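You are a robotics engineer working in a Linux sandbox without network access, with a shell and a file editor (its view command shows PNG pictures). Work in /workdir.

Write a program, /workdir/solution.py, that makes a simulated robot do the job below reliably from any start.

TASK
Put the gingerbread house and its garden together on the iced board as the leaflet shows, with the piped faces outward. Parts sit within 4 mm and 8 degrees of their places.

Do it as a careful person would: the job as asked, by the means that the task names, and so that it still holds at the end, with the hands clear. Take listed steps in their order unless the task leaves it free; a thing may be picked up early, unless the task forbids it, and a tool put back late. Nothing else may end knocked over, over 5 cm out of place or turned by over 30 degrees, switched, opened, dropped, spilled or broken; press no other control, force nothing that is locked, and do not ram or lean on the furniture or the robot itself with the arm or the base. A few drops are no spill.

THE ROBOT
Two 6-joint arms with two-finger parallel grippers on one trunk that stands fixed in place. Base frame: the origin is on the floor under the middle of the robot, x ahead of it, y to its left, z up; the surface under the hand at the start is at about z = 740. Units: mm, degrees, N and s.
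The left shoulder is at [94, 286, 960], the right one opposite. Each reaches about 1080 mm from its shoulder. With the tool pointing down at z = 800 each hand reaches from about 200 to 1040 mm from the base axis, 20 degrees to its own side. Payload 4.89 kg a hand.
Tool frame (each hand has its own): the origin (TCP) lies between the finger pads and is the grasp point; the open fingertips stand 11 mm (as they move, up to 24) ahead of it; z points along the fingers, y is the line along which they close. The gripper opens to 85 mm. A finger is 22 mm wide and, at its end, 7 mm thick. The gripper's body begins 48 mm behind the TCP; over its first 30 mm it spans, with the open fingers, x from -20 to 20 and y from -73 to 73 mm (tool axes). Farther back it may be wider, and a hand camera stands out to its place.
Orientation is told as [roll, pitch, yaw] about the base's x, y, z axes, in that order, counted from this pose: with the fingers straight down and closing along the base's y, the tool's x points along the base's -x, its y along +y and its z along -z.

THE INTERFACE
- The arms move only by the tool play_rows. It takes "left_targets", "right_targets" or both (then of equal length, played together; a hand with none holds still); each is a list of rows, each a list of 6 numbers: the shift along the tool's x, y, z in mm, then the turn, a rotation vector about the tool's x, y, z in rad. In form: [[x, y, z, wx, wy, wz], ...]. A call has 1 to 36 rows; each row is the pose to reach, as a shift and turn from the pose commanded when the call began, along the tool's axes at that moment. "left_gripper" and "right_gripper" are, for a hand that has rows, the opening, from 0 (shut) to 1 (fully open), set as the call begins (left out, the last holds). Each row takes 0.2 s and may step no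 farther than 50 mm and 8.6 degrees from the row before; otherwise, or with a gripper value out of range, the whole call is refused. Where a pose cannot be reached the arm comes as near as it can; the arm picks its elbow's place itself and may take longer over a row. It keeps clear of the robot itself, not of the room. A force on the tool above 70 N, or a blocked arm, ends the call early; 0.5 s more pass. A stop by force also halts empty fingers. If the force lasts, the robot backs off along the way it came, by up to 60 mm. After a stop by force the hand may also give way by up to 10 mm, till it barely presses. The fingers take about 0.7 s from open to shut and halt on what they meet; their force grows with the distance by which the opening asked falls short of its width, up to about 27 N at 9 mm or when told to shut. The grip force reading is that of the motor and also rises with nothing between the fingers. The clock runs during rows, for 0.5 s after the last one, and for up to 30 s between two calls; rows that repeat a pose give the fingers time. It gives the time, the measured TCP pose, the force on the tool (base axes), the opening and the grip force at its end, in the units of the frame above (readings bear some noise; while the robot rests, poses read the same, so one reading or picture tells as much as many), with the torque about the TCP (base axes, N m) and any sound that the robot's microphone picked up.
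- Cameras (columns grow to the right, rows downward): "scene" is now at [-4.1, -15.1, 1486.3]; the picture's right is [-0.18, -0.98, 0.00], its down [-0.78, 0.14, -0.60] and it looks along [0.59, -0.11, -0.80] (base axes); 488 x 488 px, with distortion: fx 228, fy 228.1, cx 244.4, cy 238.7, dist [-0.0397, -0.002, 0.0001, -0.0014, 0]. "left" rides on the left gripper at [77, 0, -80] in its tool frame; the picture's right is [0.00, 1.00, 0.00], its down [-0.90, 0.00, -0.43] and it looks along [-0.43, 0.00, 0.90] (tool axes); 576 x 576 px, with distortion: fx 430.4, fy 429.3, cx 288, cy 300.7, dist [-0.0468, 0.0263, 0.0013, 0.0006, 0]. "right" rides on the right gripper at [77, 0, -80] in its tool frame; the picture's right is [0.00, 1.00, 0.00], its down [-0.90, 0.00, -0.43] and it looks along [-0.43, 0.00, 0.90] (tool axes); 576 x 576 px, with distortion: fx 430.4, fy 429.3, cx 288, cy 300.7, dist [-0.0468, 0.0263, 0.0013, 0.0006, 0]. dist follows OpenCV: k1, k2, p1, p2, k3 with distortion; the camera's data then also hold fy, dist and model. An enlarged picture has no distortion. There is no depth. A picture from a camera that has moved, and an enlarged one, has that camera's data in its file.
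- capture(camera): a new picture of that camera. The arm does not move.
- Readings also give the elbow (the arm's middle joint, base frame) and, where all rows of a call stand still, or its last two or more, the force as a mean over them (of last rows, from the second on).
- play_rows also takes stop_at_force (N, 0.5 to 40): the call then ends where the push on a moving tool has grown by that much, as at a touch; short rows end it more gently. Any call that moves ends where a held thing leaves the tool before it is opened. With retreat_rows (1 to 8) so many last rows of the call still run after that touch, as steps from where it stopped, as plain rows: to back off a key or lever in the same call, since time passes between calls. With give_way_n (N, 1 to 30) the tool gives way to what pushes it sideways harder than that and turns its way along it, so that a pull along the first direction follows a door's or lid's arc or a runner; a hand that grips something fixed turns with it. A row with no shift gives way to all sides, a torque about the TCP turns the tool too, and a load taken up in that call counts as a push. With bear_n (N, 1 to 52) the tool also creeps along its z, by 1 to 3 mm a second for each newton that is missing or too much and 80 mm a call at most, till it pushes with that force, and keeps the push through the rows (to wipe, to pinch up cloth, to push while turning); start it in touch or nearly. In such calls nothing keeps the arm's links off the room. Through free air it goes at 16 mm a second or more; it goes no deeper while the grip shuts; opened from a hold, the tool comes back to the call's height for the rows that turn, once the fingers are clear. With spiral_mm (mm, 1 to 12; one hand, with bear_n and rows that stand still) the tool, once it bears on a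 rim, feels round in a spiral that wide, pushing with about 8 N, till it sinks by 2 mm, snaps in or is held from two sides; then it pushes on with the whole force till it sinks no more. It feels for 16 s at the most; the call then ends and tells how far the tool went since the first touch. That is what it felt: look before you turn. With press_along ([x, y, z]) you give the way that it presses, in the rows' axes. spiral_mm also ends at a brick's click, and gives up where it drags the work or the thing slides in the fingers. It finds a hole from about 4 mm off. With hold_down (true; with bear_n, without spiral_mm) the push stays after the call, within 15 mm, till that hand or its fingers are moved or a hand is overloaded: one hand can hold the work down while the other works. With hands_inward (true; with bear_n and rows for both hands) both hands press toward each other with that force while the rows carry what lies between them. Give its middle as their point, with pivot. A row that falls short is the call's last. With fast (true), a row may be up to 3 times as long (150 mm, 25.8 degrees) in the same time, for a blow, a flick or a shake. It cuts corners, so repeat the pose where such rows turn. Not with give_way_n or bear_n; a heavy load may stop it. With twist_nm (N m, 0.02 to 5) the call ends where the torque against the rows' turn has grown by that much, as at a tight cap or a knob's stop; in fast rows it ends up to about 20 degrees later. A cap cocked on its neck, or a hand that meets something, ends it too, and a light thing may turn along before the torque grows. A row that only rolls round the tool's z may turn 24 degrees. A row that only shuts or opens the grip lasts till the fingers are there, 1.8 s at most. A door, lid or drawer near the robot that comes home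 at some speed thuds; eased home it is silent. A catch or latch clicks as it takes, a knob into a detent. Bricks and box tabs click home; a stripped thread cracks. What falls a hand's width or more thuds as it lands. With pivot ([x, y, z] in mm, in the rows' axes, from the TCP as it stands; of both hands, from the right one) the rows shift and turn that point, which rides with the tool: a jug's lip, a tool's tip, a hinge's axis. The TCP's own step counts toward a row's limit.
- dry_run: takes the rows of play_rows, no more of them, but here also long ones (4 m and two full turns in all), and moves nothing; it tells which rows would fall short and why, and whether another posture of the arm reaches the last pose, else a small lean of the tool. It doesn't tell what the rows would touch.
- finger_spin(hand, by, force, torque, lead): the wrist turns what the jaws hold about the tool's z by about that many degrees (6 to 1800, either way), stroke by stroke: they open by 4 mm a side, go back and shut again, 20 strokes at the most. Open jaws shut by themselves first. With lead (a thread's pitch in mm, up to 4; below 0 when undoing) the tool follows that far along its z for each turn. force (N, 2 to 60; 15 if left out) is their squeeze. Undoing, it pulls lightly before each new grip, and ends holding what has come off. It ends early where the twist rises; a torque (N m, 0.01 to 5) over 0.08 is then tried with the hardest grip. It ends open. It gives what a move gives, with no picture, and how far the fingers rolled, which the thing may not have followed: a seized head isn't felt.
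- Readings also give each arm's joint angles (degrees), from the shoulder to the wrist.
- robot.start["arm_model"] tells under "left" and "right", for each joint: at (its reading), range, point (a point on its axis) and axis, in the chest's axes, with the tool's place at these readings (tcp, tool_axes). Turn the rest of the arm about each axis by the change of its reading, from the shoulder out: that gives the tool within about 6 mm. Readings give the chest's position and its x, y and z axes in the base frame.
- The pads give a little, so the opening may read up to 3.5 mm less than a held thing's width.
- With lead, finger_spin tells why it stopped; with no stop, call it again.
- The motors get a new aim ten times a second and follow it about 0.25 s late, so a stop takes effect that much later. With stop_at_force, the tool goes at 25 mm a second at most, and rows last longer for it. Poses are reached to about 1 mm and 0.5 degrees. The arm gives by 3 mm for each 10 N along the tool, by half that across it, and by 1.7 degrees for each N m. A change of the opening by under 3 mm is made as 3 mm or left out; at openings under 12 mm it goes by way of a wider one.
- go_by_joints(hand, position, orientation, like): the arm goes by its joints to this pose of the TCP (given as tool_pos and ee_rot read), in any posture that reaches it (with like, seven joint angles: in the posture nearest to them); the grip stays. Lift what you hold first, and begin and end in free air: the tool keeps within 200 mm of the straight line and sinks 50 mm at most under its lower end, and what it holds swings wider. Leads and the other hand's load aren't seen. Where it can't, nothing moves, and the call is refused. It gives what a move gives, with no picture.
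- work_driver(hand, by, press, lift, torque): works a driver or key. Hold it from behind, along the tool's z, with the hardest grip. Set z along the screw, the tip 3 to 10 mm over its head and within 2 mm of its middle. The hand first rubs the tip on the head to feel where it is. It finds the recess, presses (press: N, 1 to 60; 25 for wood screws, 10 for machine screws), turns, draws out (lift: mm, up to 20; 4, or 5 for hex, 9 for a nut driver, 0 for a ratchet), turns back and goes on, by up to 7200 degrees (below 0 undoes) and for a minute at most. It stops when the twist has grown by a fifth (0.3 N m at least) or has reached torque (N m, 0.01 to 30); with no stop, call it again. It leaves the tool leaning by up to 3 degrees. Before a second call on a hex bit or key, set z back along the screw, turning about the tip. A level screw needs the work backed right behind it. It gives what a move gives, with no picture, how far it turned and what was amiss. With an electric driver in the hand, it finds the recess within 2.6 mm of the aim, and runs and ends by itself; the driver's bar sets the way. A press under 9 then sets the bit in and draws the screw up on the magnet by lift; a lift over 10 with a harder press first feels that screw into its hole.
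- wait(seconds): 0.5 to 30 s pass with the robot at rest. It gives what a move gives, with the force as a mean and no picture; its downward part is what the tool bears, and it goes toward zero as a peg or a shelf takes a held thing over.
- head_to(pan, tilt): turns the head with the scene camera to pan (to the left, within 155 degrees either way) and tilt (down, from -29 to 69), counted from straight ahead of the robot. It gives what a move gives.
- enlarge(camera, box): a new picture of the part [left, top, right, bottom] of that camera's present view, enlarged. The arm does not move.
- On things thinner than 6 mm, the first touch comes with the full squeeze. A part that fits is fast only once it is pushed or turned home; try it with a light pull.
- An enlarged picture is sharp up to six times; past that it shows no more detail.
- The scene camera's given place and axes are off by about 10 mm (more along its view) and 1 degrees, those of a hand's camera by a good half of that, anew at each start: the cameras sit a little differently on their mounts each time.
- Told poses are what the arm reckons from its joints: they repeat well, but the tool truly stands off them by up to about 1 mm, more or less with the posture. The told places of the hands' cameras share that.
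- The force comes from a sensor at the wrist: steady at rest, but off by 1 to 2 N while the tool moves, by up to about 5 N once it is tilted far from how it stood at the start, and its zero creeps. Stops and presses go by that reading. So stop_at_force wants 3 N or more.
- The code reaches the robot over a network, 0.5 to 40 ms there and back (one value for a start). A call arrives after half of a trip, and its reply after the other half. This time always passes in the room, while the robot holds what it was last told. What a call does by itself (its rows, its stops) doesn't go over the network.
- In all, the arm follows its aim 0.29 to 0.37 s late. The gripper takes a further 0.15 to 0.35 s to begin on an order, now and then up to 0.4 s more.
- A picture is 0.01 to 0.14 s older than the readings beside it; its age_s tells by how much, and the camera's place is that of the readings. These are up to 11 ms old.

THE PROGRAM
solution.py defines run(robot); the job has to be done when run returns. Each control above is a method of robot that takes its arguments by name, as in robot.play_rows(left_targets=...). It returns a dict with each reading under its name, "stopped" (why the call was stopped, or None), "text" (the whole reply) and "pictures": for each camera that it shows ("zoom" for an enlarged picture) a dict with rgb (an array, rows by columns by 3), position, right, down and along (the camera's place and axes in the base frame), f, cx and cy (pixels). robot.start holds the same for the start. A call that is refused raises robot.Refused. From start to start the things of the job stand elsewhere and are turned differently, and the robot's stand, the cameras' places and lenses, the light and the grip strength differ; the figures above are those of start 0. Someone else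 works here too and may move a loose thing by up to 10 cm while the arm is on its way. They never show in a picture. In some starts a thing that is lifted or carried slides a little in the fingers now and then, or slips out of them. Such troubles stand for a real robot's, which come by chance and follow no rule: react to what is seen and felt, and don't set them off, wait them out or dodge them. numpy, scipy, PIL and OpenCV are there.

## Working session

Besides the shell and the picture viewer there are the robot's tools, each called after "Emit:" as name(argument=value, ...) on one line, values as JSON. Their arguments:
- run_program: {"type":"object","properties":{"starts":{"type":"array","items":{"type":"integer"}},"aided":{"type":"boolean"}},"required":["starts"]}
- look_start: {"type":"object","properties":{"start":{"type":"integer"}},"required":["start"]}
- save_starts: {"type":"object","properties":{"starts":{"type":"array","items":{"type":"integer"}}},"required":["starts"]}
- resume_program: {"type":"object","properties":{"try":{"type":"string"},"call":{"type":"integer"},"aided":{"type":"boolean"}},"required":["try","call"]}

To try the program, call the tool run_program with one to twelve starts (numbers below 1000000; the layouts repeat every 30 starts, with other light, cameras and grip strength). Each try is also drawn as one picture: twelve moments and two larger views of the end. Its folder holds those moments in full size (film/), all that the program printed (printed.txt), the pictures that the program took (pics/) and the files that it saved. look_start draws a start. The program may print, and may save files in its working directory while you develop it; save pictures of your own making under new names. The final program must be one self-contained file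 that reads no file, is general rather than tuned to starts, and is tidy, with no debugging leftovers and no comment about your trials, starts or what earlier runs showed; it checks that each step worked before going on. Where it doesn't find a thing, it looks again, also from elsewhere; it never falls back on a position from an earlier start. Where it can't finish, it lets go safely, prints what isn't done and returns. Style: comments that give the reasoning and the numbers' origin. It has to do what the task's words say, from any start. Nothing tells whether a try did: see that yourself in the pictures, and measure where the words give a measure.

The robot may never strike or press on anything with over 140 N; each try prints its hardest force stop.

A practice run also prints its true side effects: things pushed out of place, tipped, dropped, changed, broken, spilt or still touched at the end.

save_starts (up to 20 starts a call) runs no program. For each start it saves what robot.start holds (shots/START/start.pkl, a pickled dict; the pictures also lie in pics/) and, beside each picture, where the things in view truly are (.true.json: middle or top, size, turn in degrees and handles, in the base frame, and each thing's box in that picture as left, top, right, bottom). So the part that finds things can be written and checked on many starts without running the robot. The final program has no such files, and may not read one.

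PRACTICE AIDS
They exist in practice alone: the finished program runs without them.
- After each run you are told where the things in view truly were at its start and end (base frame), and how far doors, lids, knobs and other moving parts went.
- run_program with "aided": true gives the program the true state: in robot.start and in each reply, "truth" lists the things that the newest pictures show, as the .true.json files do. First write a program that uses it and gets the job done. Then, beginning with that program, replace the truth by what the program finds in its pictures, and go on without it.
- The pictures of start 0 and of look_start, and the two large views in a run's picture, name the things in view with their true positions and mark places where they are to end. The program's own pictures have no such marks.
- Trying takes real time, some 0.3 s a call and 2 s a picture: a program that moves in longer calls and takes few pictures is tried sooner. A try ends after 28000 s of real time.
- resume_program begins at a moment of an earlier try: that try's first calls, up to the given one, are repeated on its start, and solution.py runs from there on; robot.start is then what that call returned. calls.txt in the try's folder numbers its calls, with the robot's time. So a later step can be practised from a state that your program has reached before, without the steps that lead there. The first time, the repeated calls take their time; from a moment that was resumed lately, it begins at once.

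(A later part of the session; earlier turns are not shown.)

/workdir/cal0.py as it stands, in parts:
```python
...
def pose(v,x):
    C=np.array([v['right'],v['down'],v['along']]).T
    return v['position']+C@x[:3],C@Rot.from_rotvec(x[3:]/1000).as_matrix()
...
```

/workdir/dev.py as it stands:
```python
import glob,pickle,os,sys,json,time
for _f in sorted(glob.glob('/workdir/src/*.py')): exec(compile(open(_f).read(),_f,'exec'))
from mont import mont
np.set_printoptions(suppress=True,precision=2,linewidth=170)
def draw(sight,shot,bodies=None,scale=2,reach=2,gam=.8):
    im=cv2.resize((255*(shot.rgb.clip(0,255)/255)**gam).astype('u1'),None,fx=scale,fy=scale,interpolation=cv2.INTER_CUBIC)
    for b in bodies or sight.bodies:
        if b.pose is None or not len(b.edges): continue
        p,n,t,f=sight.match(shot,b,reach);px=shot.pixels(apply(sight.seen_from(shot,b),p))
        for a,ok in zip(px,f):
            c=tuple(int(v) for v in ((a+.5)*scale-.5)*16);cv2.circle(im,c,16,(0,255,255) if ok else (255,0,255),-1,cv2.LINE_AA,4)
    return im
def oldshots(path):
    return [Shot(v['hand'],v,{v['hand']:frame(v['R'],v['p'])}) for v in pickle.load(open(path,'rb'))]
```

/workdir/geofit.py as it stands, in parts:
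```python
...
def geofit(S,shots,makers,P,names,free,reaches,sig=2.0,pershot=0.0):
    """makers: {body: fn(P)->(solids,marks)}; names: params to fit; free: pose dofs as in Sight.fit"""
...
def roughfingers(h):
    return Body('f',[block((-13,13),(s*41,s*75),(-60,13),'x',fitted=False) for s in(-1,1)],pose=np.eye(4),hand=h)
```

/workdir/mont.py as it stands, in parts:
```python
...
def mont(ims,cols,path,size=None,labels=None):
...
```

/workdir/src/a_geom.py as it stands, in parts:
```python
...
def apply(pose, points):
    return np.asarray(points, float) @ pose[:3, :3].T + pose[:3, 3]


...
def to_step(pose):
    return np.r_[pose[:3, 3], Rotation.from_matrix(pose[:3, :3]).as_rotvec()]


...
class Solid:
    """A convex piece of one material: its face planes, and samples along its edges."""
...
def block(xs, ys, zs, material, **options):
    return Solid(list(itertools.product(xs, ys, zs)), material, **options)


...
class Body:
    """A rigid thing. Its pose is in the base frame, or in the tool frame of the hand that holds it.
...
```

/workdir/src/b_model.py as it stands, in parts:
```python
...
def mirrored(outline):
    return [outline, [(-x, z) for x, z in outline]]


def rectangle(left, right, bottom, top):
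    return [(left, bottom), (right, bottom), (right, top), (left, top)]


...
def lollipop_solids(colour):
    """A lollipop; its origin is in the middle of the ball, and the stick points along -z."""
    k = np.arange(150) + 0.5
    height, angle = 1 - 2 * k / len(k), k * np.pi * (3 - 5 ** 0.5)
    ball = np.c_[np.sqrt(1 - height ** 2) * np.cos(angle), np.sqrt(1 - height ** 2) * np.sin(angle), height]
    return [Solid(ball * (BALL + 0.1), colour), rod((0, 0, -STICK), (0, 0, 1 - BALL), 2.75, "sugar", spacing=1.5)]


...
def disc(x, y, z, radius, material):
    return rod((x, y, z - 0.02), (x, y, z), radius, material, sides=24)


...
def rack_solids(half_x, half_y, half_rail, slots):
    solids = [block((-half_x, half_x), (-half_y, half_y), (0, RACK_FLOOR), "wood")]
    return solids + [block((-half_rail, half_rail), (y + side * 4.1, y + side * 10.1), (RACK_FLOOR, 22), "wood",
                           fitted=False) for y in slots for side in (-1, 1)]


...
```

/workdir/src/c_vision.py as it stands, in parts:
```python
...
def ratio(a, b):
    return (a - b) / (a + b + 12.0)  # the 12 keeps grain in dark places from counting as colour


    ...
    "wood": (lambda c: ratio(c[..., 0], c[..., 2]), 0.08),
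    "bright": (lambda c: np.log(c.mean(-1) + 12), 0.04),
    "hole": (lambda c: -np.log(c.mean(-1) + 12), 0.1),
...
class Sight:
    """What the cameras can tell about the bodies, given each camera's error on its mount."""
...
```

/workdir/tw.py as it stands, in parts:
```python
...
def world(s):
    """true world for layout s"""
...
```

View /workdir/start0/pics/000_scene.png

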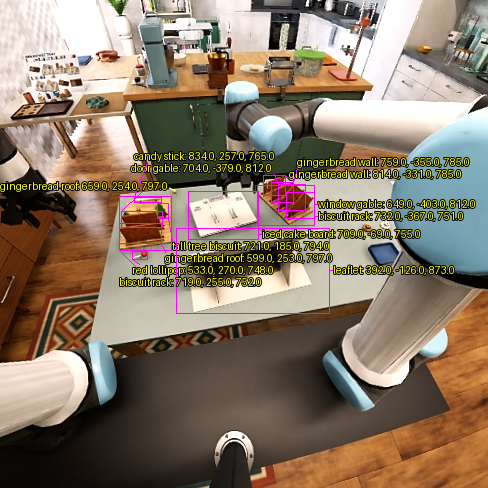

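```bash
cd /workdir && cat shots/0/pics/*scene*.true.json | head -150; ls shots/0 shots/0/pics; ls runs/009_start0 runs/009_start0/film; cat runs/009_start0/printed.txt | tail -50
```

```text
{"time_s": 0.0, "things": [{"name": "iced cake board", "centre": [709.0, -69.0, 755.0], "size": [260.0, 210.0, 30.0], "yaw": 101.0, "tilt": 0, "foot_top_z": [740.0, 770.0], "box": [188, 191, 258, 239]}, {"name": "gingerbread wall", "centre": [814.0, -331.0, 785.0], "size": [120.0, 7.0, 70.0], "yaw": 114.0, "tilt": 0, "foot_top_z": [750.0, 820.0], "box": [263, 175, 285, 195]}, {"name": "door gable", "centre": [704.0, -379.0, 812.0], "size": [158.0, 7.0, 125.0], "yaw": 114.0, "tilt": 0, "foot_top_z": [750.0, 875.0], "box": [278, 184, 305, 210]}, {"name": "gingerbread roof", "centre": [659.0, 254.0, 797.0], "size": [130.0, 7.0, 94.0], "yaw": 91.0, "tilt": 0, "foot_top_z": [750.0, 844.0], "box": [121, 211, 162, 227]}, {"name": "gingerbread wall", "centre": [759.0, -355.0, 785.0], "size": [120.0, 7.0, 70.0], "yaw": 114.0, "tilt": 0, "foot_top_z": [750.0, 820.0], "box": [271, 182, 293, 202]}, {"name": "window gable", "centre": [649.0, -403.0, 812.0], "size": [158.0, 7.0, 125.0], "yaw": 114.0, "tilt": 0, "foot_top_z": [750.0, 875.0], "box": [286, 192, 314, 218]}, {"name": "gingerbread roof", "centre": [599.0, 253.0, 797.0], "size": [130.0, 7.0, 94.0], "yaw": 91.0, "tilt": 0, "foot_top_z": [750.0, 844.0], "box": [119, 223, 161, 243]}, {"name": "tall tree biscuit", "centre": [721.0, 185.0, 794.0], "size": [46.0, 7.0, 88.0], "yaw": 91.0, "tilt": 0, "foot_top_z": [750.0, 838.0], "box": [157, 203, 168, 218]}, {"name": "short tree biscuit", "centre": [718.0, 325.0, 780.0], "size": [46.0, 7.0, 60.0], "yaw": 91.0, "tilt": 0, "foot_top_z": [750.0, 810.0]}, {"name": "red lollipop", "centre": [533.0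, 270.0, 748.0], "size": [23.0, 23.0, 60.0], "yaw": 9.0, "tilt": 80, "foot_top_z": [730.0, 766.0], "box": [132, 251, 147, 259]}, {"name": "yellow lollipop", "centre": [899.0, 149.0, 748.0], "size": [23.0, 23.0, 60.0], "yaw": -58.0, "tilt": 79, "foot_top_z": [729.0, 766.0]}, {"name": "candy stick", "centre": [834.0, 257.0, 765.0], "size": [120.0, 10.0, 10.0], "yaw": 91.0, "tilt": 0, "foot_top_z": [760.0, 770.0], "box": [134, 197, 161, 202]}, {"name": "leaflet", "centre": [392.0, -126.0, 873.0], "size": [420.0, 193.0, 265.0], "yaw": 94.0, "tilt": 0, "foot_top_z": [740.0, 1005.0], "box": [176, 228, 329, 313]}, {"name": "biscuit rack", "centre": [732.0, -367.0, 751.0], "size": [150.0, 230.0, 22.0], "yaw": 114.0, "tilt": 0, "foot_top_z": [740.0, 762.0], "box": [257, 185, 314, 225]}, {"name": "biscuit rack", "centre": [719.0, 255.0, 752.0], "size": [200.0, 280.0, 25.0], "yaw": 91.0, "tilt": 0, "foot_top_z": [740.0, 765.0], "box": [119, 196, 171, 250]}]}shots/0:
pics
start.pkl

shots/0/pics:
000_left.json
000_left.png
000_left.true.json
000_right.json
000_right.png
000_right.true.json
000_scene.json
000_scene.png
000_scene.true.json
runs/009_start0:
calls.txt
film
film.png
pics
printed.txt
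solution.py
views.pkl

runs/009_start0/film:
00_0s.png
01_6s.png
02_11s.png
03_24s.png
04_29s.png
05_35s.png
06_41s.png
07_48s.png
08_54s.png
09_64s.png
10_69s.png
11_69s.png
j 3.8 [619.9, -60.0, 1130.1] [-0.1, 0.1, 89.9] F [0.1, 0.6, -1.4] [-0.08, -0.01, -0.01] w 85.2 0.1 None
s 4.8 [619.8, -60.0, 1130.1] [-0.1, 0.1, 89.9] F [-0.1, 0.3, -1.2] [-0.04, -0.02, -0.01] w 85.2 0.0 None
s 5.8 [619.9, -60.0, 1130.0] [-0.1, 0.1, 89.9] F [0.1, 0.3, -1.3] [-0.05, 0.01, 0.0] w 85.2 0.0 None
[ -4.7    8.86   0.    71.02  74.41  40.83 -97.2 ]
grip 85 13.6 [619.9, -60.0, 1130.0] [-0.1, 0.1, 89.9] F [0.4, 0.5, -0.8] [-0.08, 0.07, 0.0] w 85.2 0.0 None
dict_keys(['stopped', 'text', 'taken', 'truth', 'pictures']) taken
grip 30 16.0 [619.9, -60.0, 1130.1] [-0.1, 0.1, 89.9] F [0.3, 0.7, -0.8] [-0.11, 0.05, -0.01] w 30.0 0.1 None
grip 15 18.0 [619.9, -60.0, 1130.0] [-0.1, 0.1, 89.9] F [0.3, 0.3, -1.1] [-0.05, 0.06, 0.0] w 15.2 0.0 None
grip 0 20.0 [619.9, -60.0, 1130.0] [-0.1, 0.1, 89.9] F [0.1, 0.3, -0.6] [-0.05, 0.02, 0.0] w 0.0 20.2 None
grip 0 26.5 [620.0, -60.3, 1130.4] [0.2, -0.1, 0.1] F [0.4, -0.1, 0.0] [0.02, 0.05, 0.0] w 0.0 20.6 None
grip 85 29.1 [620.0, -60.3, 1130.4] [0.2, -0.1, 0.1] F [0.8, 0.1, 0.0] [-0.02, 0.1, -0.01] w 85.2 0.0 None
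grip 25 31.7 [620.0, -60.3, 1130.4] [0.2, -0.1, 0.1] F [0.6, 0.0, 0.0] [-0.02, 0.09, -0.01] w 25.5 0.1 None
lin [ 814. -331.  860.] 42.4 [814.1, -330.9, 859.9] [-0.2, -0.4, -65.6] F [0.6, 0.2, 0.0] [-0.03, 0.09, 0.01] w 25.5 0.1 None
  settled 43.4 [813.9, -330.8, 859.9] [-0.2, -0.4, -65.6] F [0.4, 0.6, 0.0] [-0.09, 0.07, 0.0] w 25.5 0.2 None
lin [ 814. -331.  800.] 44.6 [814.3, -330.4, 800.7] [0.1, 0.0, -66.1] F [-0.1, 0.5, -0.5] [-0.07, -0.02, 0.0] w 25.5 0.0 None
  settled 45.6 [814.1, -330.5, 800.7] [0.1, 0.0, -66.1] F [-0.5, 0.3, -0.6] [-0.04, -0.07, 0.0] w 25.5 0.1 None
grip 0 47.8 [814.1, -330.5, 800.7] [0.1, 0.0, -66.1] F [-0.1, 0.3, -0.8] [-0.04, -0.04, -0.02] w 6.5 26.6 None
lin [ 814. -331.  930.] 49.8 [813.9, -331.4, 929.5] [-0.1, 0.2, -66.0] F [0.7, 0.4, -1.0] [-0.06, 0.11, -0.03] w 6.5 26.4 None
  settled 50.8 [813.9, -331.4, 929.2] [-0.1, 0.2, -66.1] F [0.5, 0.6, -1.1] [-0.09, 0.08, -0.02] w 6.5 26.3 None
lin [672.8 -35.7 829. ] 56.2 [672.5, -36.3, 828.7] [-0.2, 0.1, 10.9] F [0.5, 0.6, -0.8] [-0.09, 0.07, 0.0] w 6.5 26.3 None
  settled 57.2 [672.6, -36.5, 828.8] [-0.2, 0.1, 10.9] F [0.9, 0.1, -1.1] [-0.02, 0.13, 0.0] w 6.5 26.3 None
lin [672.8 -35.7 829. ] 58.0 [672.8, -35.7, 828.4] [-0.2, 0.1, 10.9] F [0.6, 0.8, -0.9] [-0.11, 0.07, 0.0] w 6.5 26.0 None
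  settled 59.0 [672.9, -35.7, 828.5] [-0.2, 0.1, 10.9] F [0.9, 0.6, -1.0] [-0.09, 0.12, 0.0] w 6.5 26.3 None
lin [672.8 -35.7 799. ] 61.1 [672.9, -35.5, 811.9] [-0.2, 0.2, 10.9] F [-0.7, 0.5, -0.9] [-0.1, 0.0, 0.0] w 6.5 26.1 stopped in row 8 (right hand): the force on the tool changed by as much as was asked; the commanded pose now lies on the row's line, as far along as the tool got
  settled 62.1 [672.8, -35.6, 811.8] [0.3, 0.0, 10.9] F [-0.3, 0.4, -0.7] [-0.08, 0.02, -0.01] w 6.5 26.6 None
t: 61.1
left_tool_pos: [460.6, 383.4, 1149.9]
left_ee_rot: [0.0, -0.3, -0.2]
left_ft_force: [0.5, 0.2, 0.5]
left_torque: [-0.03, 0.07, 0.0]
left_gripper_width: 85.2
left_grip_force: 0.0
left_joint angles: [-14.3, -15.5, 0.0, 102.3, 87.1, 89.9, -14.5]
left_elbow: [-47.9, 385.0, 1370.0]
right_tool_pos: [672.9, -35.5, 811.9]
right_ee_rot: [-0.2, 0.2, 10.9]
right_ft_force: [-0.7, 0.5, -0.9]
right_torq
grip 20 64.1 [672.7, -35.6, 811.8] [0.3, 0.0, 10.9] F [-0.1, 0.5, -0.3] [-0.08, -0.01, 0.0] w 20.0 0.0 None
lin [672.7 -35.6 911.8] 65.7 [673.1, -35.4, 912.4] [0.3, 0.0, 10.9] F [0.3, 0.8, -0.8] [-0.13, 0.04, -0.01] w 20.0 0.0 None
  settled 66.7 [673.1, -35.3, 912.2] [0.3, 0.0, 10.9] F [0.6, 0.9, -1.1] [-0.13, 0.07, -0.02] w 20.0 0.1 None
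grip 85 69.3 [673.1, -35.3, 912.2] [0.3, 0.0, 10.9] F [0.8, 0.6, -0.8] [-0.09, 0.11, -0.01] w 84.8 0.0 None
[{'name': 'iced cake board', 'centre': [709.0, -69.0, 755.0], 'size': [260.0, 210.0, 30.0], 'yaw': 101.0, 'tilt': 0, 'foot_top_z': [740.0, 770.0]}, {'name': 'gingerbread wall', 'centre': [672.0, -35.0, 791.0], 'size': [120.0, 7.0, 70.0], 'yaw': -169.0, 'tilt': 0, 'foot_top_z': [756.0, 826.0]}, {'name': 'gingerbread wall', 'centre': [759.0, -355.0, 785.0], 'size': [120.0, 7.0, 70.0], 'yaw': 114.0, 'tilt': 0, 'foot_top_z': [750.0, 820.0]}]
```

```bash
cd /workdir && cat cal2.py cal3.py; sed -i 's/^YO=0/YO=-90/' tw.py; cat > v1.py <<'E'
from tw import *
V=pickle.load(open('runs/007_start0/views.pkl','rb'))
mont([V[i]['rgb'] for i in (35,40,45,50,55,60,65,70,75,80,85,0)],4,'pics/a.png',size=480,labels=[35,40,45,50,55,60,65,70,75,80,85,0])
E
python v1.py
```

```text
from dev import *
from scipy.optimize import least_squares
def piped(a,b,w,z0,h):
    a,b=np.array([*a,0.]),np.array([*b,0.]);u=np.cross(Z,unit(b-a));r=w/2
    prof=[(-r,z0),(r,z0)]+[(r*np.cos(t),z0+h-r+r*np.sin(t)) for t in np.radians(np.arange(0,181,22.5))]
    s=Solid([e+u*x+Z*z for e in(a,b) for x,z in prof],'icing',3)
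    s.edges=s.edges[(np.abs(s.edges[:,1]@unit(b-a))>.99)]
    return s
B0=dict(zd=10,zf=12,sx=127.5,sy=102.5,gx=40,gy=31,gp=7.1,gw=6,gh=11,bd=66,bh=7,br=4,tx=100,ty=-50,tl=13.5,tp=6.6,tw=5,th=9,fy=-82,fl=31.5,lx=53,ly=-82,lr=10,hr=3.3,hz=28)
def board(P):
    g=type('P',(),P); S=[block((-130,130),(-105,105),(0,g.zd),'drum',fitted=False),block((-g.sx,g.sx),(-g.sy,g.sy),(g.zd,g.zf),'sheet',fitted=False)]
    M=[block((-130,130),(-105,105),(g.zd-.02,g.zd),'bright',spacing=6),block((-g.sx,g.sx),(-g.sy,g.sy),(g.zf-.02,g.zf),'bright',spacing=6)]
    def box(x,y,l):
        return [piped((x-l+5,y+s*g.tp),(x+l-5,y+s*g.tp),g.tw,g.zf,g.th) for s in(-1,1)]+[piped((x+s*l,y-6),(x+s*l,y+6),g.tw,g.zf,g.th) for s in(-1,1)]
    for s in(-1,1):
        S+=[piped((s*g.gx+k*g.gp,g.gy-26),(s*g.gx+k*g.gp,g.gy+26),g.gw,g.zf,g.gh) for k in(-1,1)]
        S+=[rod((s*g.gx,g.gy+k*g.bd,g.zf),(s*g.gx,g.gy+k*g.bd,g.zf+g.bh),g.br,'icing',12) for k in(-1,1)]
        S+=box(s*g.tx,g.ty,g.tl)
        S+=[rod((s*g.lx,g.ly,g.zf),(s*g.lx,g.ly,g.hz-.1),g.lr,'icing',fitted=False)]
        M+=[rod((s*g.lx,g.ly,29.98),(s*g.lx,g.ly,30),g.lr,'mark',24),rod((s*g.lx,g.ly,g.hz-.02),(s*g.lx,g.ly,g.hz),g.hr,'hole',24)]
    S+=box(0,g.fy,g.fl)
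    return S,M
if __name__=='__main__':
    SH=oldshots('runs/007_start0/views.pkl');S=Sight();x=pickle.load(open('cal1.pkl','rb'));S.mounts['right']=from_step(np.r_[x[:3],x[3:]/1000])
    b=Body('board',*board(B0),pose=shift(709,-69,740)@turn(Z,101));S.bodies=[b]
    t=time.time()
    print(S.fit([(s,b) for s in SH[:35:5]],{b:(5,5,0,0,0,2),'right':(8,8,8,1,1,1)}),time.time()-t)
    print(to_step(S.mounts['right'])*[1,1,1,57.3,57.3,57.3],b.pose[:3,3],bearing(b.pose[:,0]))
    print(S.fit([(s,b) for i,s in enumerate(SH[:35]) if i%5],{b:(5,5,0,0,0,2),'right':(8,8,8,1,1,1)},(5,3,3)),time.time()-t)
    print(to_step(S.mounts['right'])*[1,1,1,57.3,57.3,57.3],b.pose[:3,3],bearing(b.pose[:,0]))
    mont([draw(S,SH[i],reach=3) for i in(3,11,26,27,33,21)],3,'pics/a.png',640)
from geofit import *
from cal2 import board,B0
SH=oldshots('runs/007_start0/views.pkl')
Z_=[s for i,s in enumerate(SH[:35]) if i%5]
for zf,zd,th in((14,12,11),(15,14,10),(16,15,10),(16,12,10)):
    S=Sight();S.mounts['right']=from_step(np.r_[1.44,-1.2,-10.2,np.radians([-.16,.36,.46])])
    P=dict(B0,zd=zd,zf=zf,sx=128,sy=103,gh=26.5-zf,th=th,bh=21-zf,ly=-80,fy=-82,tp=6.6,gy=30,hz=28.5)
    b=Body('board',*board(P),pose=shift(710.1,-69.5,740)@turn(Z,100.8));S.bodies=[b,roughfingers('right')]
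    fr={b:(5,5,0,0,0,2),'right':(8,8,8,1,1,1)}
    geofit(S,Z_,{b:board},P,list(P),fr,(6,5,4,3,3,3,3,2,2),sig=1)
    pickle.dump((P,S.mounts,b.pose),open(f'cal3_{zf}_{zd}.pkl','wb'))
```

View /workdir/pics/a.png

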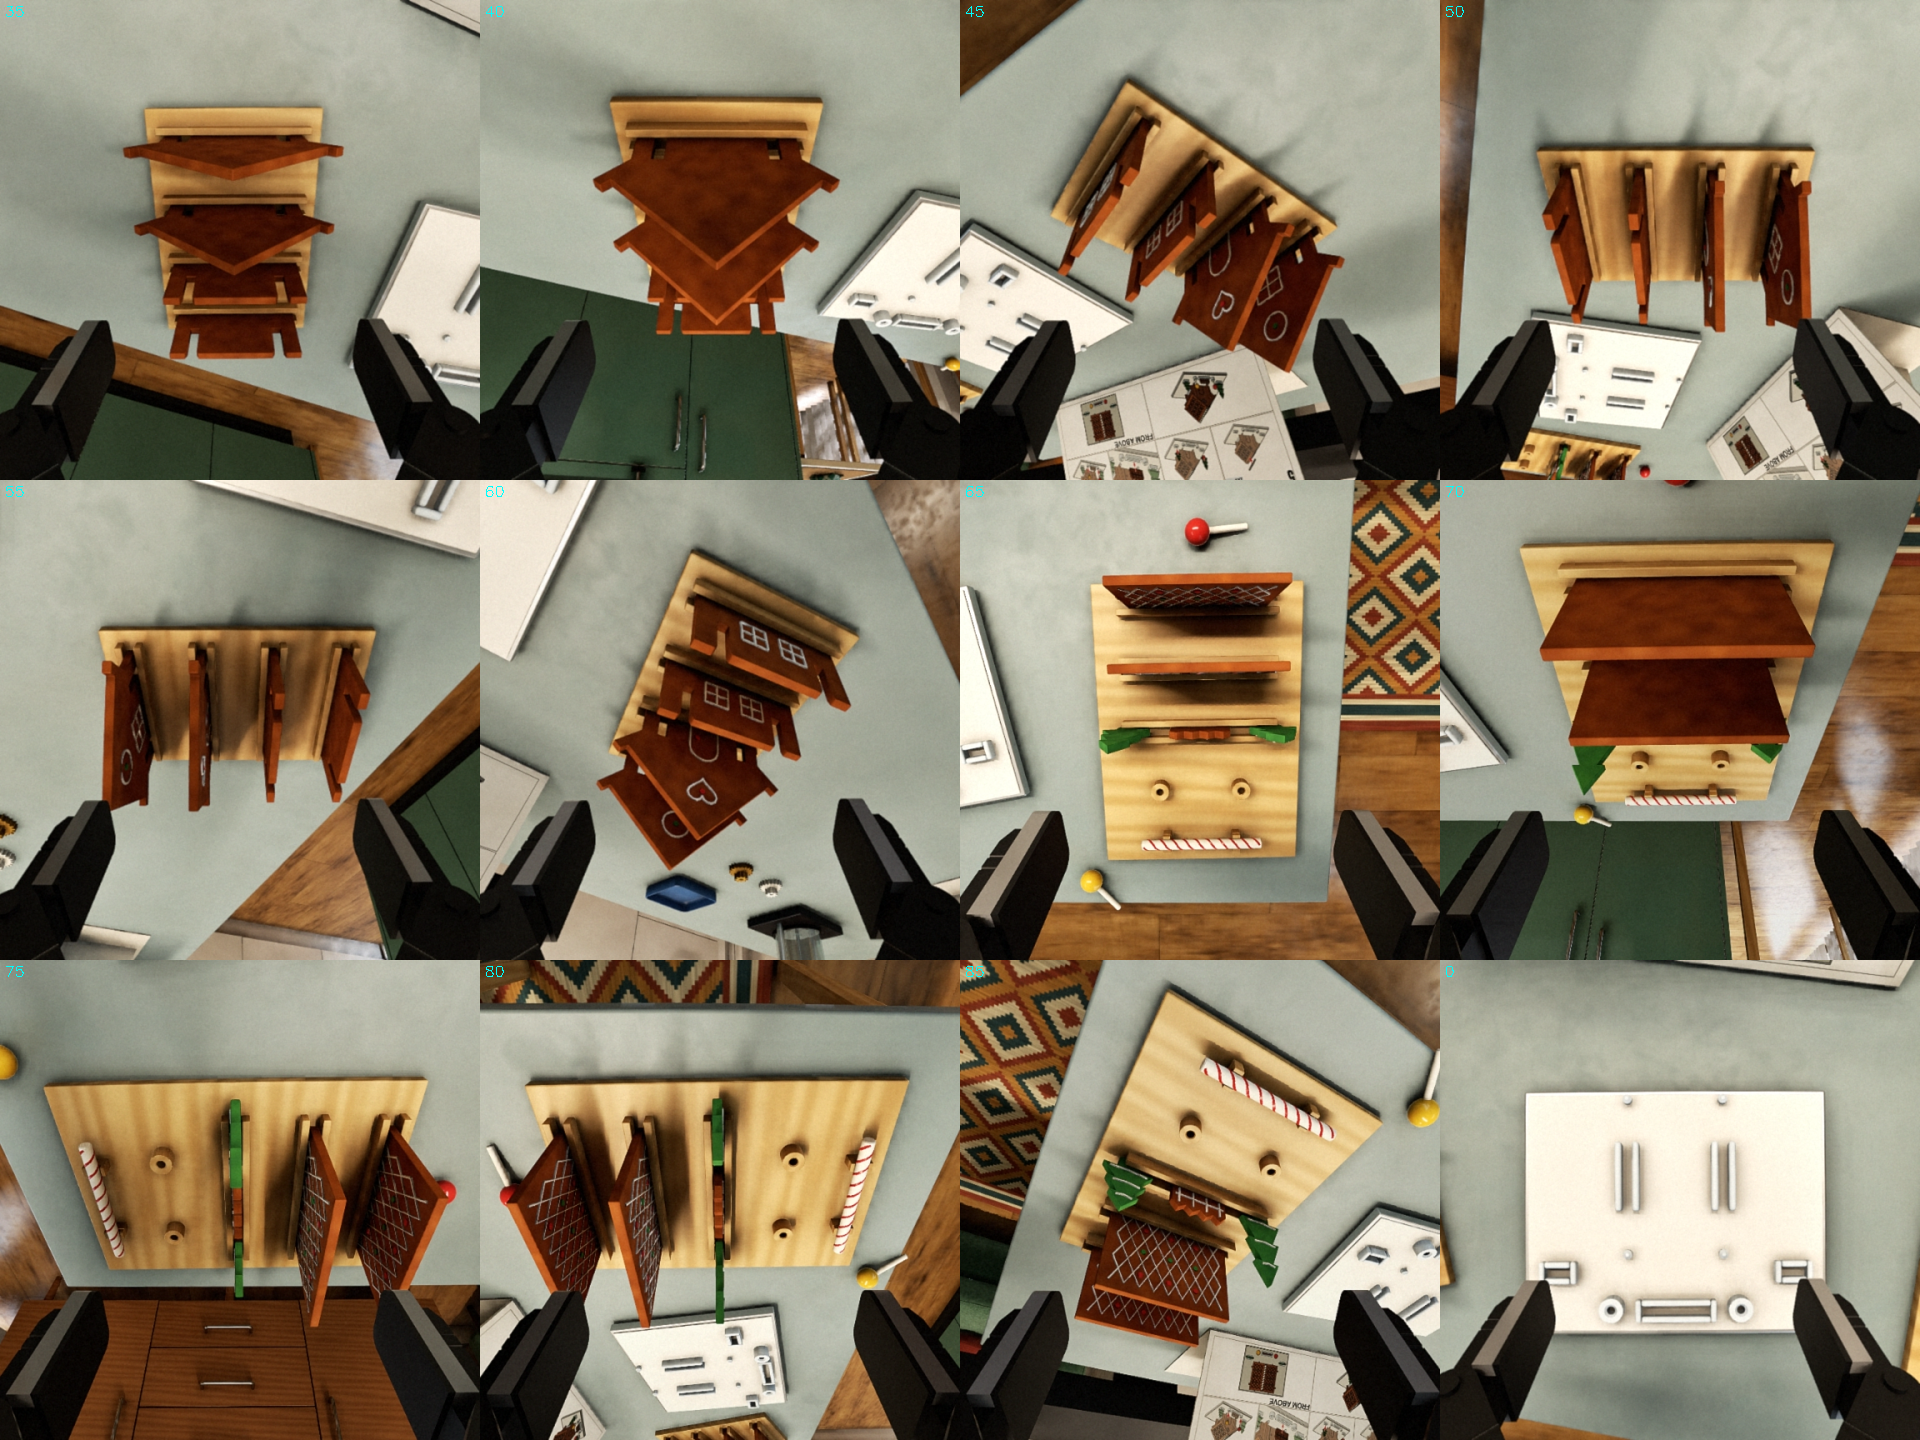

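```bash
cd /workdir && python - <<'E'
s=open('src/c_vision.py').read()
s=s.replace('''    "bright": (lambda''','''    "red": (lambda c: ratio(c[..., 0], c[..., 1]), 0.12),
    "yellow": (lambda c: ratio(c[..., 1], c[..., 2]), 0.08),
    "sugar": (lambda c: np.log(c[..., 2] + 12), 0.08),
    "bright": (lambda''')
open('src/c_vision.py','w').write(s)
E
cat > cal4.py <<'E'
from geofit import *
from tw import *
SH=oldshots('runs/007_start0/views.pkl')
K,PT=world(0)
G=dict(wl=60,wh=70,ws0=36.5,ws1=45.5,wz=33,wc=2,wcz=66,t=3.5, gl=58,gs0=35.5,gs1=44.5,gz=37,gk=37,ge=73,gez=52,ap=125,h1x=66.8,h1z=58.2,h2x=79,h2z=58,h3x=72.8,h3z=64.2,rx=75,ry=115,rz=10,rl=65,ri=4.1,ro=10.1,rh=22)
def sl(o,t,m='biscuit'): return Solid([(x,y,z) for x,z in o for y in(-t,t)],m,spacing=2.5)
def wall(P):
    g=type('P',(),P)
    pieces=[rectangle(-g.wl,g.wl,0,g.wz),[(-g.ws0,g.wz),(g.ws0,g.wz),(g.ws0,g.wcz),(g.ws0-g.wc,g.wh),(-g.ws0+g.wc,g.wh),(-g.ws0,g.wcz)],*mirrored([(g.ws1,g.wz),(g.wl,g.wz),(g.wl,g.wh),(g.ws1+g.wc,g.wh),(g.ws1,g.wcz)])]
    return [sl(p,g.t) for p in pieces],[]
def gable(P):
    g=type('P',(),P)
    pieces=[rectangle(-g.gs0,g.gs0,0,g.gz+1),*mirrored(rectangle(g.gs1,g.gl,0,g.gk+1)),rectangle(-g.gl+1,g.gl-1,g.gz,g.gz+6),[(-g.gl,g.gk),(-g.gl+2,g.gz+5),(-g.ge,g.gez)],[(g.gl,g.gk),(g.gl-2,g.gz+5),(g.ge,g.gez)],[(-g.gl+1,g.gz+4),(g.gl-1,g.gz+4),(g.ge,g.gez),(0,g.ap),(-g.ge,g.gez)],*mirrored([(g.h1x,g.h1z),(g.ge,g.gez),(g.h2x,g.h2z),(g.h3x,g.h3z)])]
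    return [sl(p,g.t) for p in pieces],[]
def rack(P):
    g=type('P',(),P)
    return [block((-g.rx,g.rx),(-g.ry,g.ry),(0,g.rz),'wood')]+[block((-g.rl,g.rl),(y+s*g.ri,y+s*g.ro),(g.rz,g.rh),'wood',fitted=False) for y in(-90,-30,30,90) for s in(-1,1)],[]
S=Sight();P_,m,_=pickle.load(open('cal3_16_15.pkl','rb'));S.mounts.update(m);print(to_step(m['right'])*[1,1,1,57.3,57.3,57.3])
mk={};B=[]
for p,f in zip(PT[:4],(wall,wall,gable,gable)):
    b=Body(p.name,*f(G),pose=p.pose.copy());mk[b]=f;B.append(b)
r=Body('rack',*rack(G),pose=K[1].pose.copy());mk[r]=rack
S.bodies=B+[r,roughfingers('right')]
fr={b:(2,2,0,1,0,1) for b in B};fr[r]=(2,2,0,0,0,1);fr['right']=(3,3,3,.3,.3,.3)
ZS=[s for i,s in enumerate(SH) if 35<=i<65 and i%5]
geofit(S,SH[35:65:5],mk,G,[],fr,(8,5,3))
geofit(S,ZS,mk,G,list(G),fr,(8,6,5,4,3,3,3),sig=1)
for b in B: print(to_step(inv(r.pose)@b.pose)*[1,1,1,57.3,57.3,57.3])
mont([draw(S,SH[i],reach=3) for i in(41,42,43,62,63,61)],3,'pics/a.png',640)
E
time python cal4.py
```

```text
[  1.28  -1.49 -12.33  -0.21   0.4    0.39]
n 3617 med 0.4 
   right wall [ 815.82 -330.92  750.      0.06    0.09  113.61]
   left wall [ 760.53 -355.    750.      0.     -0.    113.54]
   door gable [ 705.41 -379.26  750.      0.01    0.01  113.63]
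   window gable [ 649.88 -403.43  750.      0.12    0.19  113.61]
   rack [ 733.25 -367.05  740.      0.      0.    113.66]
   right [  1.7   -0.28 -12.53  -0.08   0.34   0.37]
n 4152 med 0.38 wl=59.84(0.16) wh=69.61(0.17) ws0=35.66(0.11) ws1=44.55(0.13) wz=34.03(0.29) wc=2.27(0.15) wcz=66.09(0.35) t=3.33(0.03) gl=57.94(0.16) gs0=35.69(0.12) gs1=44.67(0.15) gz=35.16(0.22) gk=35.36(0.26) ge=73.37(0.21) gez=50.82(0.16) ap=123.89(0.30) h1x=67.68(0.72) h1z=57.16(0.72) h2x=78.98(0.22) h2z=56.56(0.20) h3x=73.04(0.26) h3z=62.48(0.22) rx=74.90(0.22) ry=114.89(0.32) rz=8.63(0.22) rl=65.00(1.00) ri=4.10(1.00) ro=10.10(1.00) rh=22.00(1.00)
   right wall [ 815.47 -331.18  750.     -0.05   -0.08  113.55]
   left wall [ 760.38 -355.18  750.      0.03    0.04  113.53]
   door gable [ 705.69 -379.07  750.     -0.16   -0.24  113.57]
   window gable [ 650.41 -403.12  750.     -0.03   -0.04  113.55]
   rack [ 733.09 -367.12  740.      0.      0.    113.53]
   right [  1.96  -1.19 -10.21  -0.11   0.27   0.43]
[  0.07 -89.88  10.    -0.08   0.     0.01]
[  0.05 -29.79  10.     0.04  -0.    -0.  ]
[-0.02 29.89 10.   -0.24 -0.    0.04]
[-0.01 90.18 10.   -0.04  0.    0.02]
real	0m20.869s
user	0m20.587s
sys	0m0.701s
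```

View /workdir/pics/a.png

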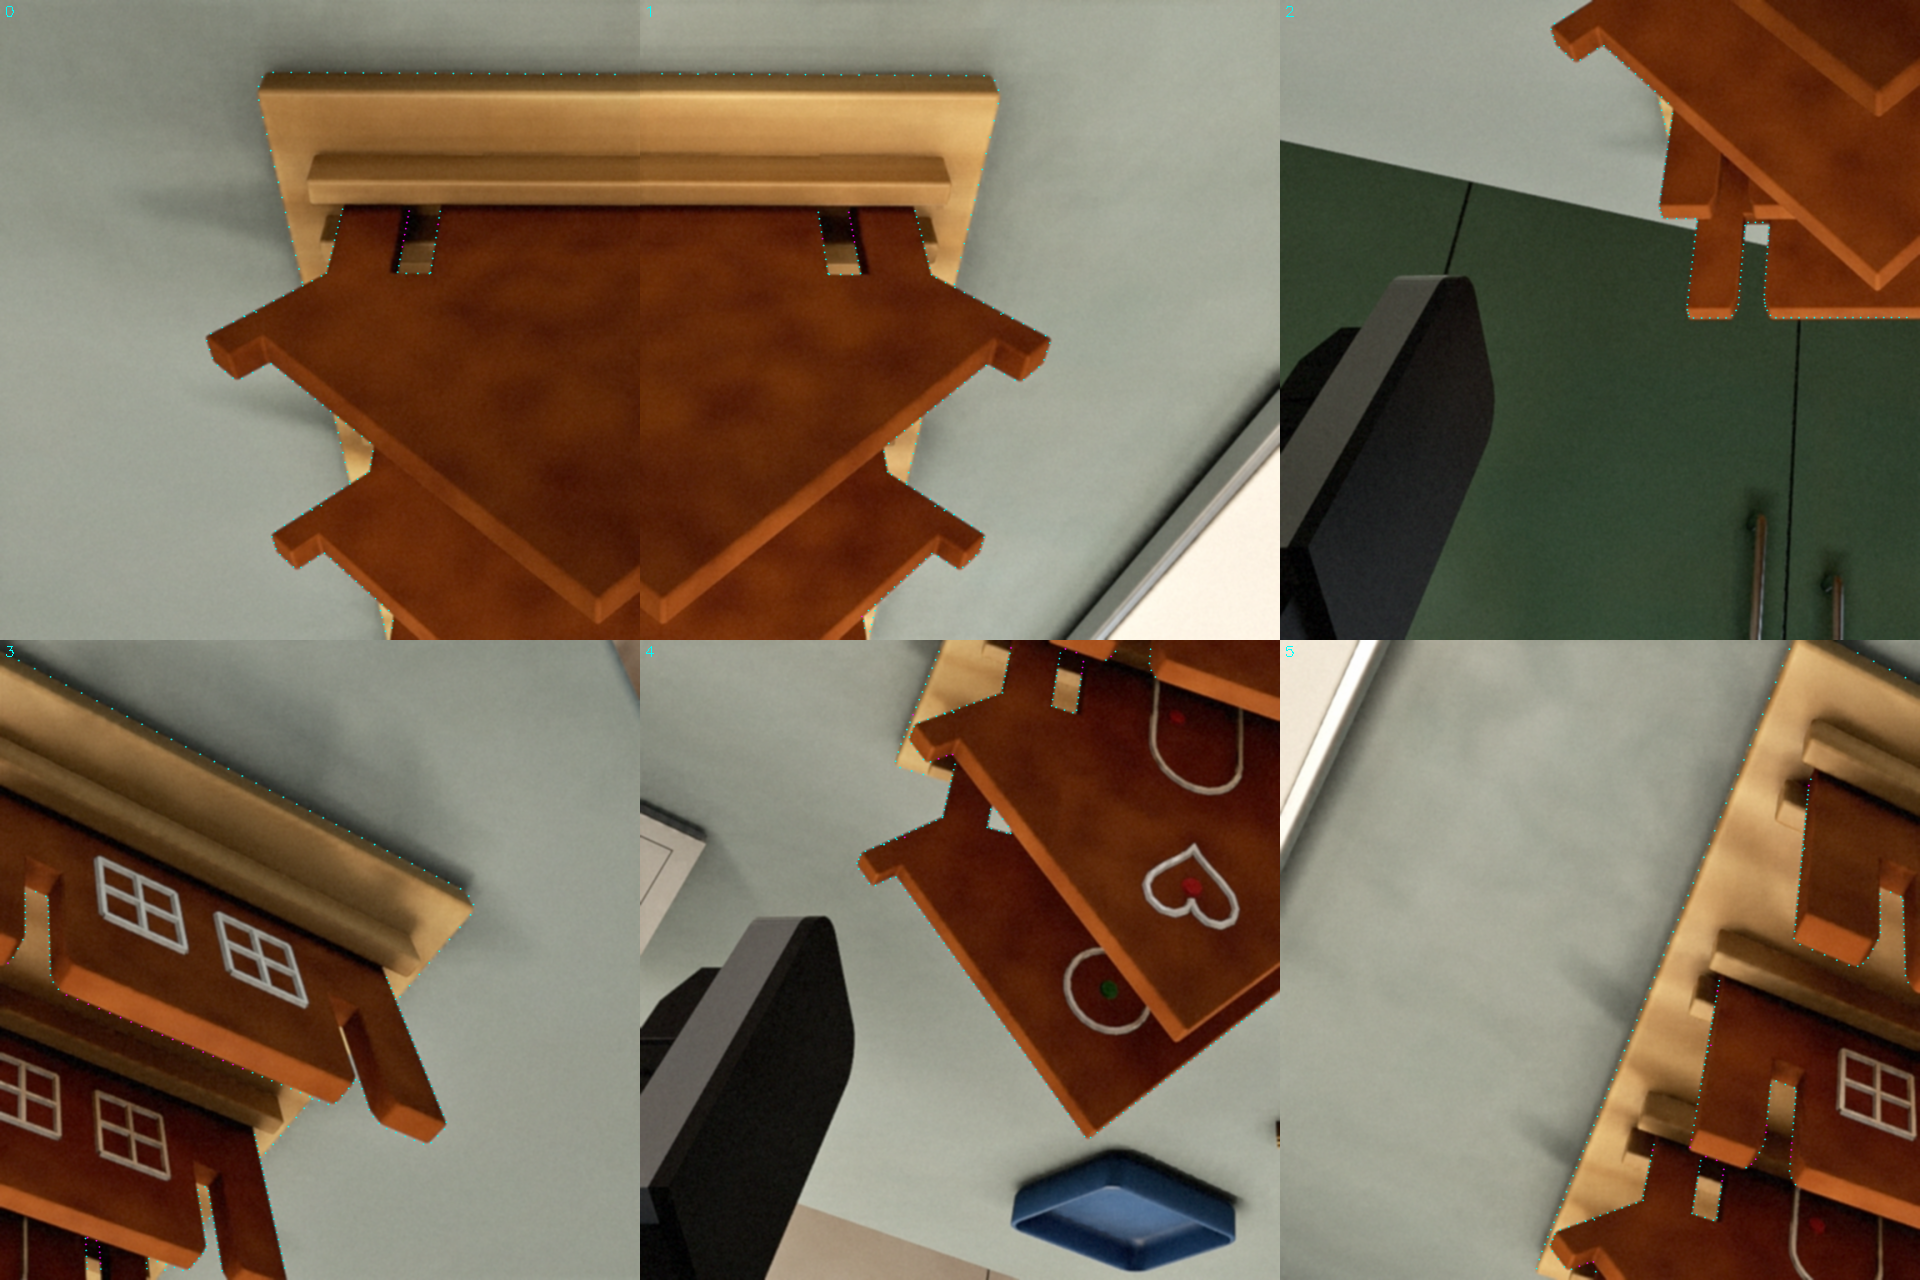

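```bash
cd /workdir && cat > cal5.py <<'E'
from geofit import *
from tw import *
SH=oldshots('runs/007_start0/views.pkl')
K,PT=world(0)
G=dict(t=3.5,rl=65,rh=94, kw=10,kz=16,a0=23,a1=11,b0=17,b1=7.5,c0=11.5,z1=40,z2=64,H=88, skz=16,sa0=23,sa1=11,sb0=17,sb1=7.5,sc0=11.5,sz1=30.7,sz2=45.3,sH=60,fw=7,fz=30,fH=36,cl=60,cr=5,ball=11,sr=2.75,stick=48.5,rx=100,ry=140,hx=40,hy=-60,hz=25,hr=9,ho=3.4,hoz=24.1)
def sl(o,t,m='biscuit'): return Solid([(x,y,z) for x,z in o for y in(-t,t)],m,spacing=2)
g_=lambda P:type('P',(),P)
def roof(P): g=g_(P);return [sl(rectangle(-g.rl,g.rl,0,g.rh),g.t)],[]
def tr(g,kz,a0,a1,b0,b1,c0,z1,z2,H):
    return [sl(p,g.t,'green') for p in [rectangle(-g.kw,g.kw,0,kz),[(-a0,kz),(a0,kz),(a1,z1),(-a1,z1)],[(-b0,z1),(b0,z1),(b1,z2),(-b1,z2)],[(-c0,z2),(c0,z2),(0,H)]]],[]
def tall(P): g=g_(P);return tr(g,g.kz,g.a0,g.a1,g.b0,g.b1,g.c0,g.z1,g.z2,g.H)
def short(P): g=g_(P);return tr(g,g.skz,g.sa0,g.sa1,g.sb0,g.sb1,g.sc0,g.sz1,g.sz2,g.sH)
def fence(P): g=g_(P);return [sl([(x-g.fw,0),(x+g.fw,0),(x+g.fw,g.fz),(x,g.fH),(x-g.fw,g.fz)],g.t) for x in np.array([-3,-1,1,3])*g.fw],[]
def candy(P): g=g_(P);return [rod((-g.cl,0,0),(g.cl,0,0),g.cr,'sugar',spacing=2)],[]
def lol(c):
    def f(P):
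        g=g_(P);b=lollipop_solids(c)[0]
        return [Solid(b.corners*g.ball/11,c),rod((0,0,-g.stick),(0,0,-10),g.sr,'sugar',spacing=1.5)],[]
    return f
def rack(P):
    g=g_(P);s=rack_solids(g.rx,g.ry,75,(0,60,120));m=[]
    for k in(-1,1):
        s.append(rod((k*g.hx,g.hy,10),(k*g.hx,g.hy,23),g.hr,'wood',fitted=False));m+=[disc(k*g.hx,g.hy,g.hz,g.hr,'rim'),disc(k*g.hx,g.hy,g.hoz,g.ho,'hole')]
    return s,m
S=Sight();mk={};B=[]
for p,f in zip(PT[4:],(roof,roof,candy,tall,short,fence,lol('red'),lol('yellow'))):
    b=Body(p.name,*f(G),pose=p.pose.copy());mk[b]=f;B.append(b)
r=Body('rack',*rack(G),pose=K[2].pose.copy());mk[r]=rack
S.bodies=B+[r,roughfingers('left')]
fr={b:(2,2,0,1,0,1) for b in B};fr[B[2]]=(2,2,2,0,1,1);fr[B[-1]]=fr[B[-2]]=(3,3,3,5,5,0);fr[r]=(2,2,0,0,0,1);fr['left']=(8,8,8,1,1,1)
ZS=[s for i,s in enumerate(SH) if 65<=i and i%5]
geofit(S,SH[65::5],mk,G,[],fr,(14,10,8,5,3))
geofit(S,ZS,mk,G,[],fr,(8,5,3))
fr['left']=(.5,.5,.5,.1,.1,.1)
geofit(S,ZS,mk,G,[k for k in G if k not in('rh','rx','ry')],fr,(8,6,5,4,3,3,3),sig=1)
for b in B: print(b.name,to_step(inv(r.pose)@b.pose)*[1,1,1,57.3,57.3,57.3])
print(apply(B[-1].pose,[[0,0,0],[0,0,-48.5]]),apply(B[-2].pose,[[0,0,0],[0,0,-48.5]]))
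mont([draw(S,SH[i],reach=3) for i in(86,87,88,89,66,68)],3,'pics/a.png',640)
E
time python cal5.py
```

```text
n 4613 med 0.4 
   right roof [660.22 255.63 750.    -0.13  -0.13  90.75]
   left roof [599.88 254.74 750.    -0.07  -0.07  90.69]
   candy stick [835.91 258.22 766.05   0.16  -0.16  90.83]
   tall tree [720.98 186.32 750.     0.1    0.1   90.81]
   short tree [719.03 326.63 750.     0.29   0.3   90.32]
   fence [717.77 256.66 750.06   3.44   3.5   90.66]
   red lollipop [536.54 254.92 751.38  53.74  64.9  -66.14]
   yellow lollipop [ 885.52  140.03  752.64   96.88   28.28 -117.82]
   rack [720.47 256.71 740.     0.     0.    90.81]
   left [-1.18 -1.14  1.62  0.11  0.49  0.22]
n 5291 med 0.57 
   right roof [660.19 255.65 750.    -0.14  -0.14  90.7 ]
   left roof [599.86 254.86 750.    -0.12  -0.12  90.64]
   candy stick [835.98 258.26 765.87   0.21  -0.2   90.73]
   tall tree [721.25 186.17 750.    -0.08  -0.08  90.48]
   short tree [719.37 326.46 750.    -0.11  -0.11  90.76]
   fence [717.99 256.57 750.04   3.17   3.23  90.66]
   red lollipop [536.54 254.92 751.38  53.74  64.9  -66.14]
   yellow lollipop [ 885.86  139.92  752.23   96.62   27.92 -118.24]
   rack [720.75 256.82 740.     0.     0.    90.78]
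   left [-1.02 -1.5   1.45  0.07  0.45  0.26]
n 5515 med 0.49 t=3.51(0.02) rl=64.90(0.04) kw=9.22(0.18) kz=13.30(0.20) a0=22.70(0.13) a1=10.17(0.37) b0=17.67(0.18) b1=6.44(0.32) c0=12.49(0.14) z1=38.50(0.37) z2=63.30(0.27) H=87.45(0.18) skz=14.03(0.23) sa0=22.73(0.12) sa1=10.67(0.94) sb0=17.55(0.20) sb1=7.15(0.89) sc0=12.77(0.12) sz1=29.97(0.58) sz2=45.07(0.23) sH=60.45(0.23) fw=6.88(0.03) fz=29.29(0.22) fH=35.19(0.25) cl=59.74(0.13) cr=4.95(0.03) ball=11.54(0.14) sr=2.13(0.07) stick=48.29(0.45) hx=40.17(0.05) hy=-59.96(0.07) hz=24.17(0.11) hr=8.92(0.05) ho=3.46(0.05) hoz=23.59(0.11)
   right roof [660.14 255.72 750.    -0.1   -0.1   90.66]
   left roof [599.78 254.95 750.    -0.07  -0.07  90.62]
   candy stick [835.94 258.06 765.67   0.23  -0.22  90.71]
   tall tree [721.31 186.17 750.    -0.17  -0.17  90.48]
   short tree [719.51 327.09 750.    -0.22  -0.22  90.72]
   fence [718.01 256.51 750.04   3.17   3.23  90.66]
   red lollipop [536.54 254.92 751.38  53.74  64.9  -66.14]
   yellow lollipop [ 886.2   139.52  751.79   97.44   28.64 -117.27]
   rack [720.72 256.81 740.     0.     0.    90.71]
   left [-0.91 -1.19  1.64  0.16  0.43  0.31]
right roof [-0.34 60.59 10.   -0.12  0.   -0.06]
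left roof [ -0.37 120.95  10.    -0.09   0.    -0.1 ]
candy stick [  -0.17 -115.22   25.67    0.     -0.29   -0.  ]
tall tree [-70.65   0.29  10.    -0.22   0.    -0.24]
short tree [70.29  0.35 10.   -0.28  0.    0.01]
fence [-0.26  2.72 10.04  4.07  0.01 -0.01]
red lollipop [   0.39  184.19   11.38  109.06    9.58 -133.52]
yellow lollipop [-119.32 -164.02   11.79  -82.07   45.45   98.61]
[[886.2  139.52 751.79]
 [926.35 165.24 742.94]] [[536.54 254.92 751.38]
 [527.9  301.66 741.71]]
real	0m55.835s
user	0m54.103s
sys	0m0.912s
```

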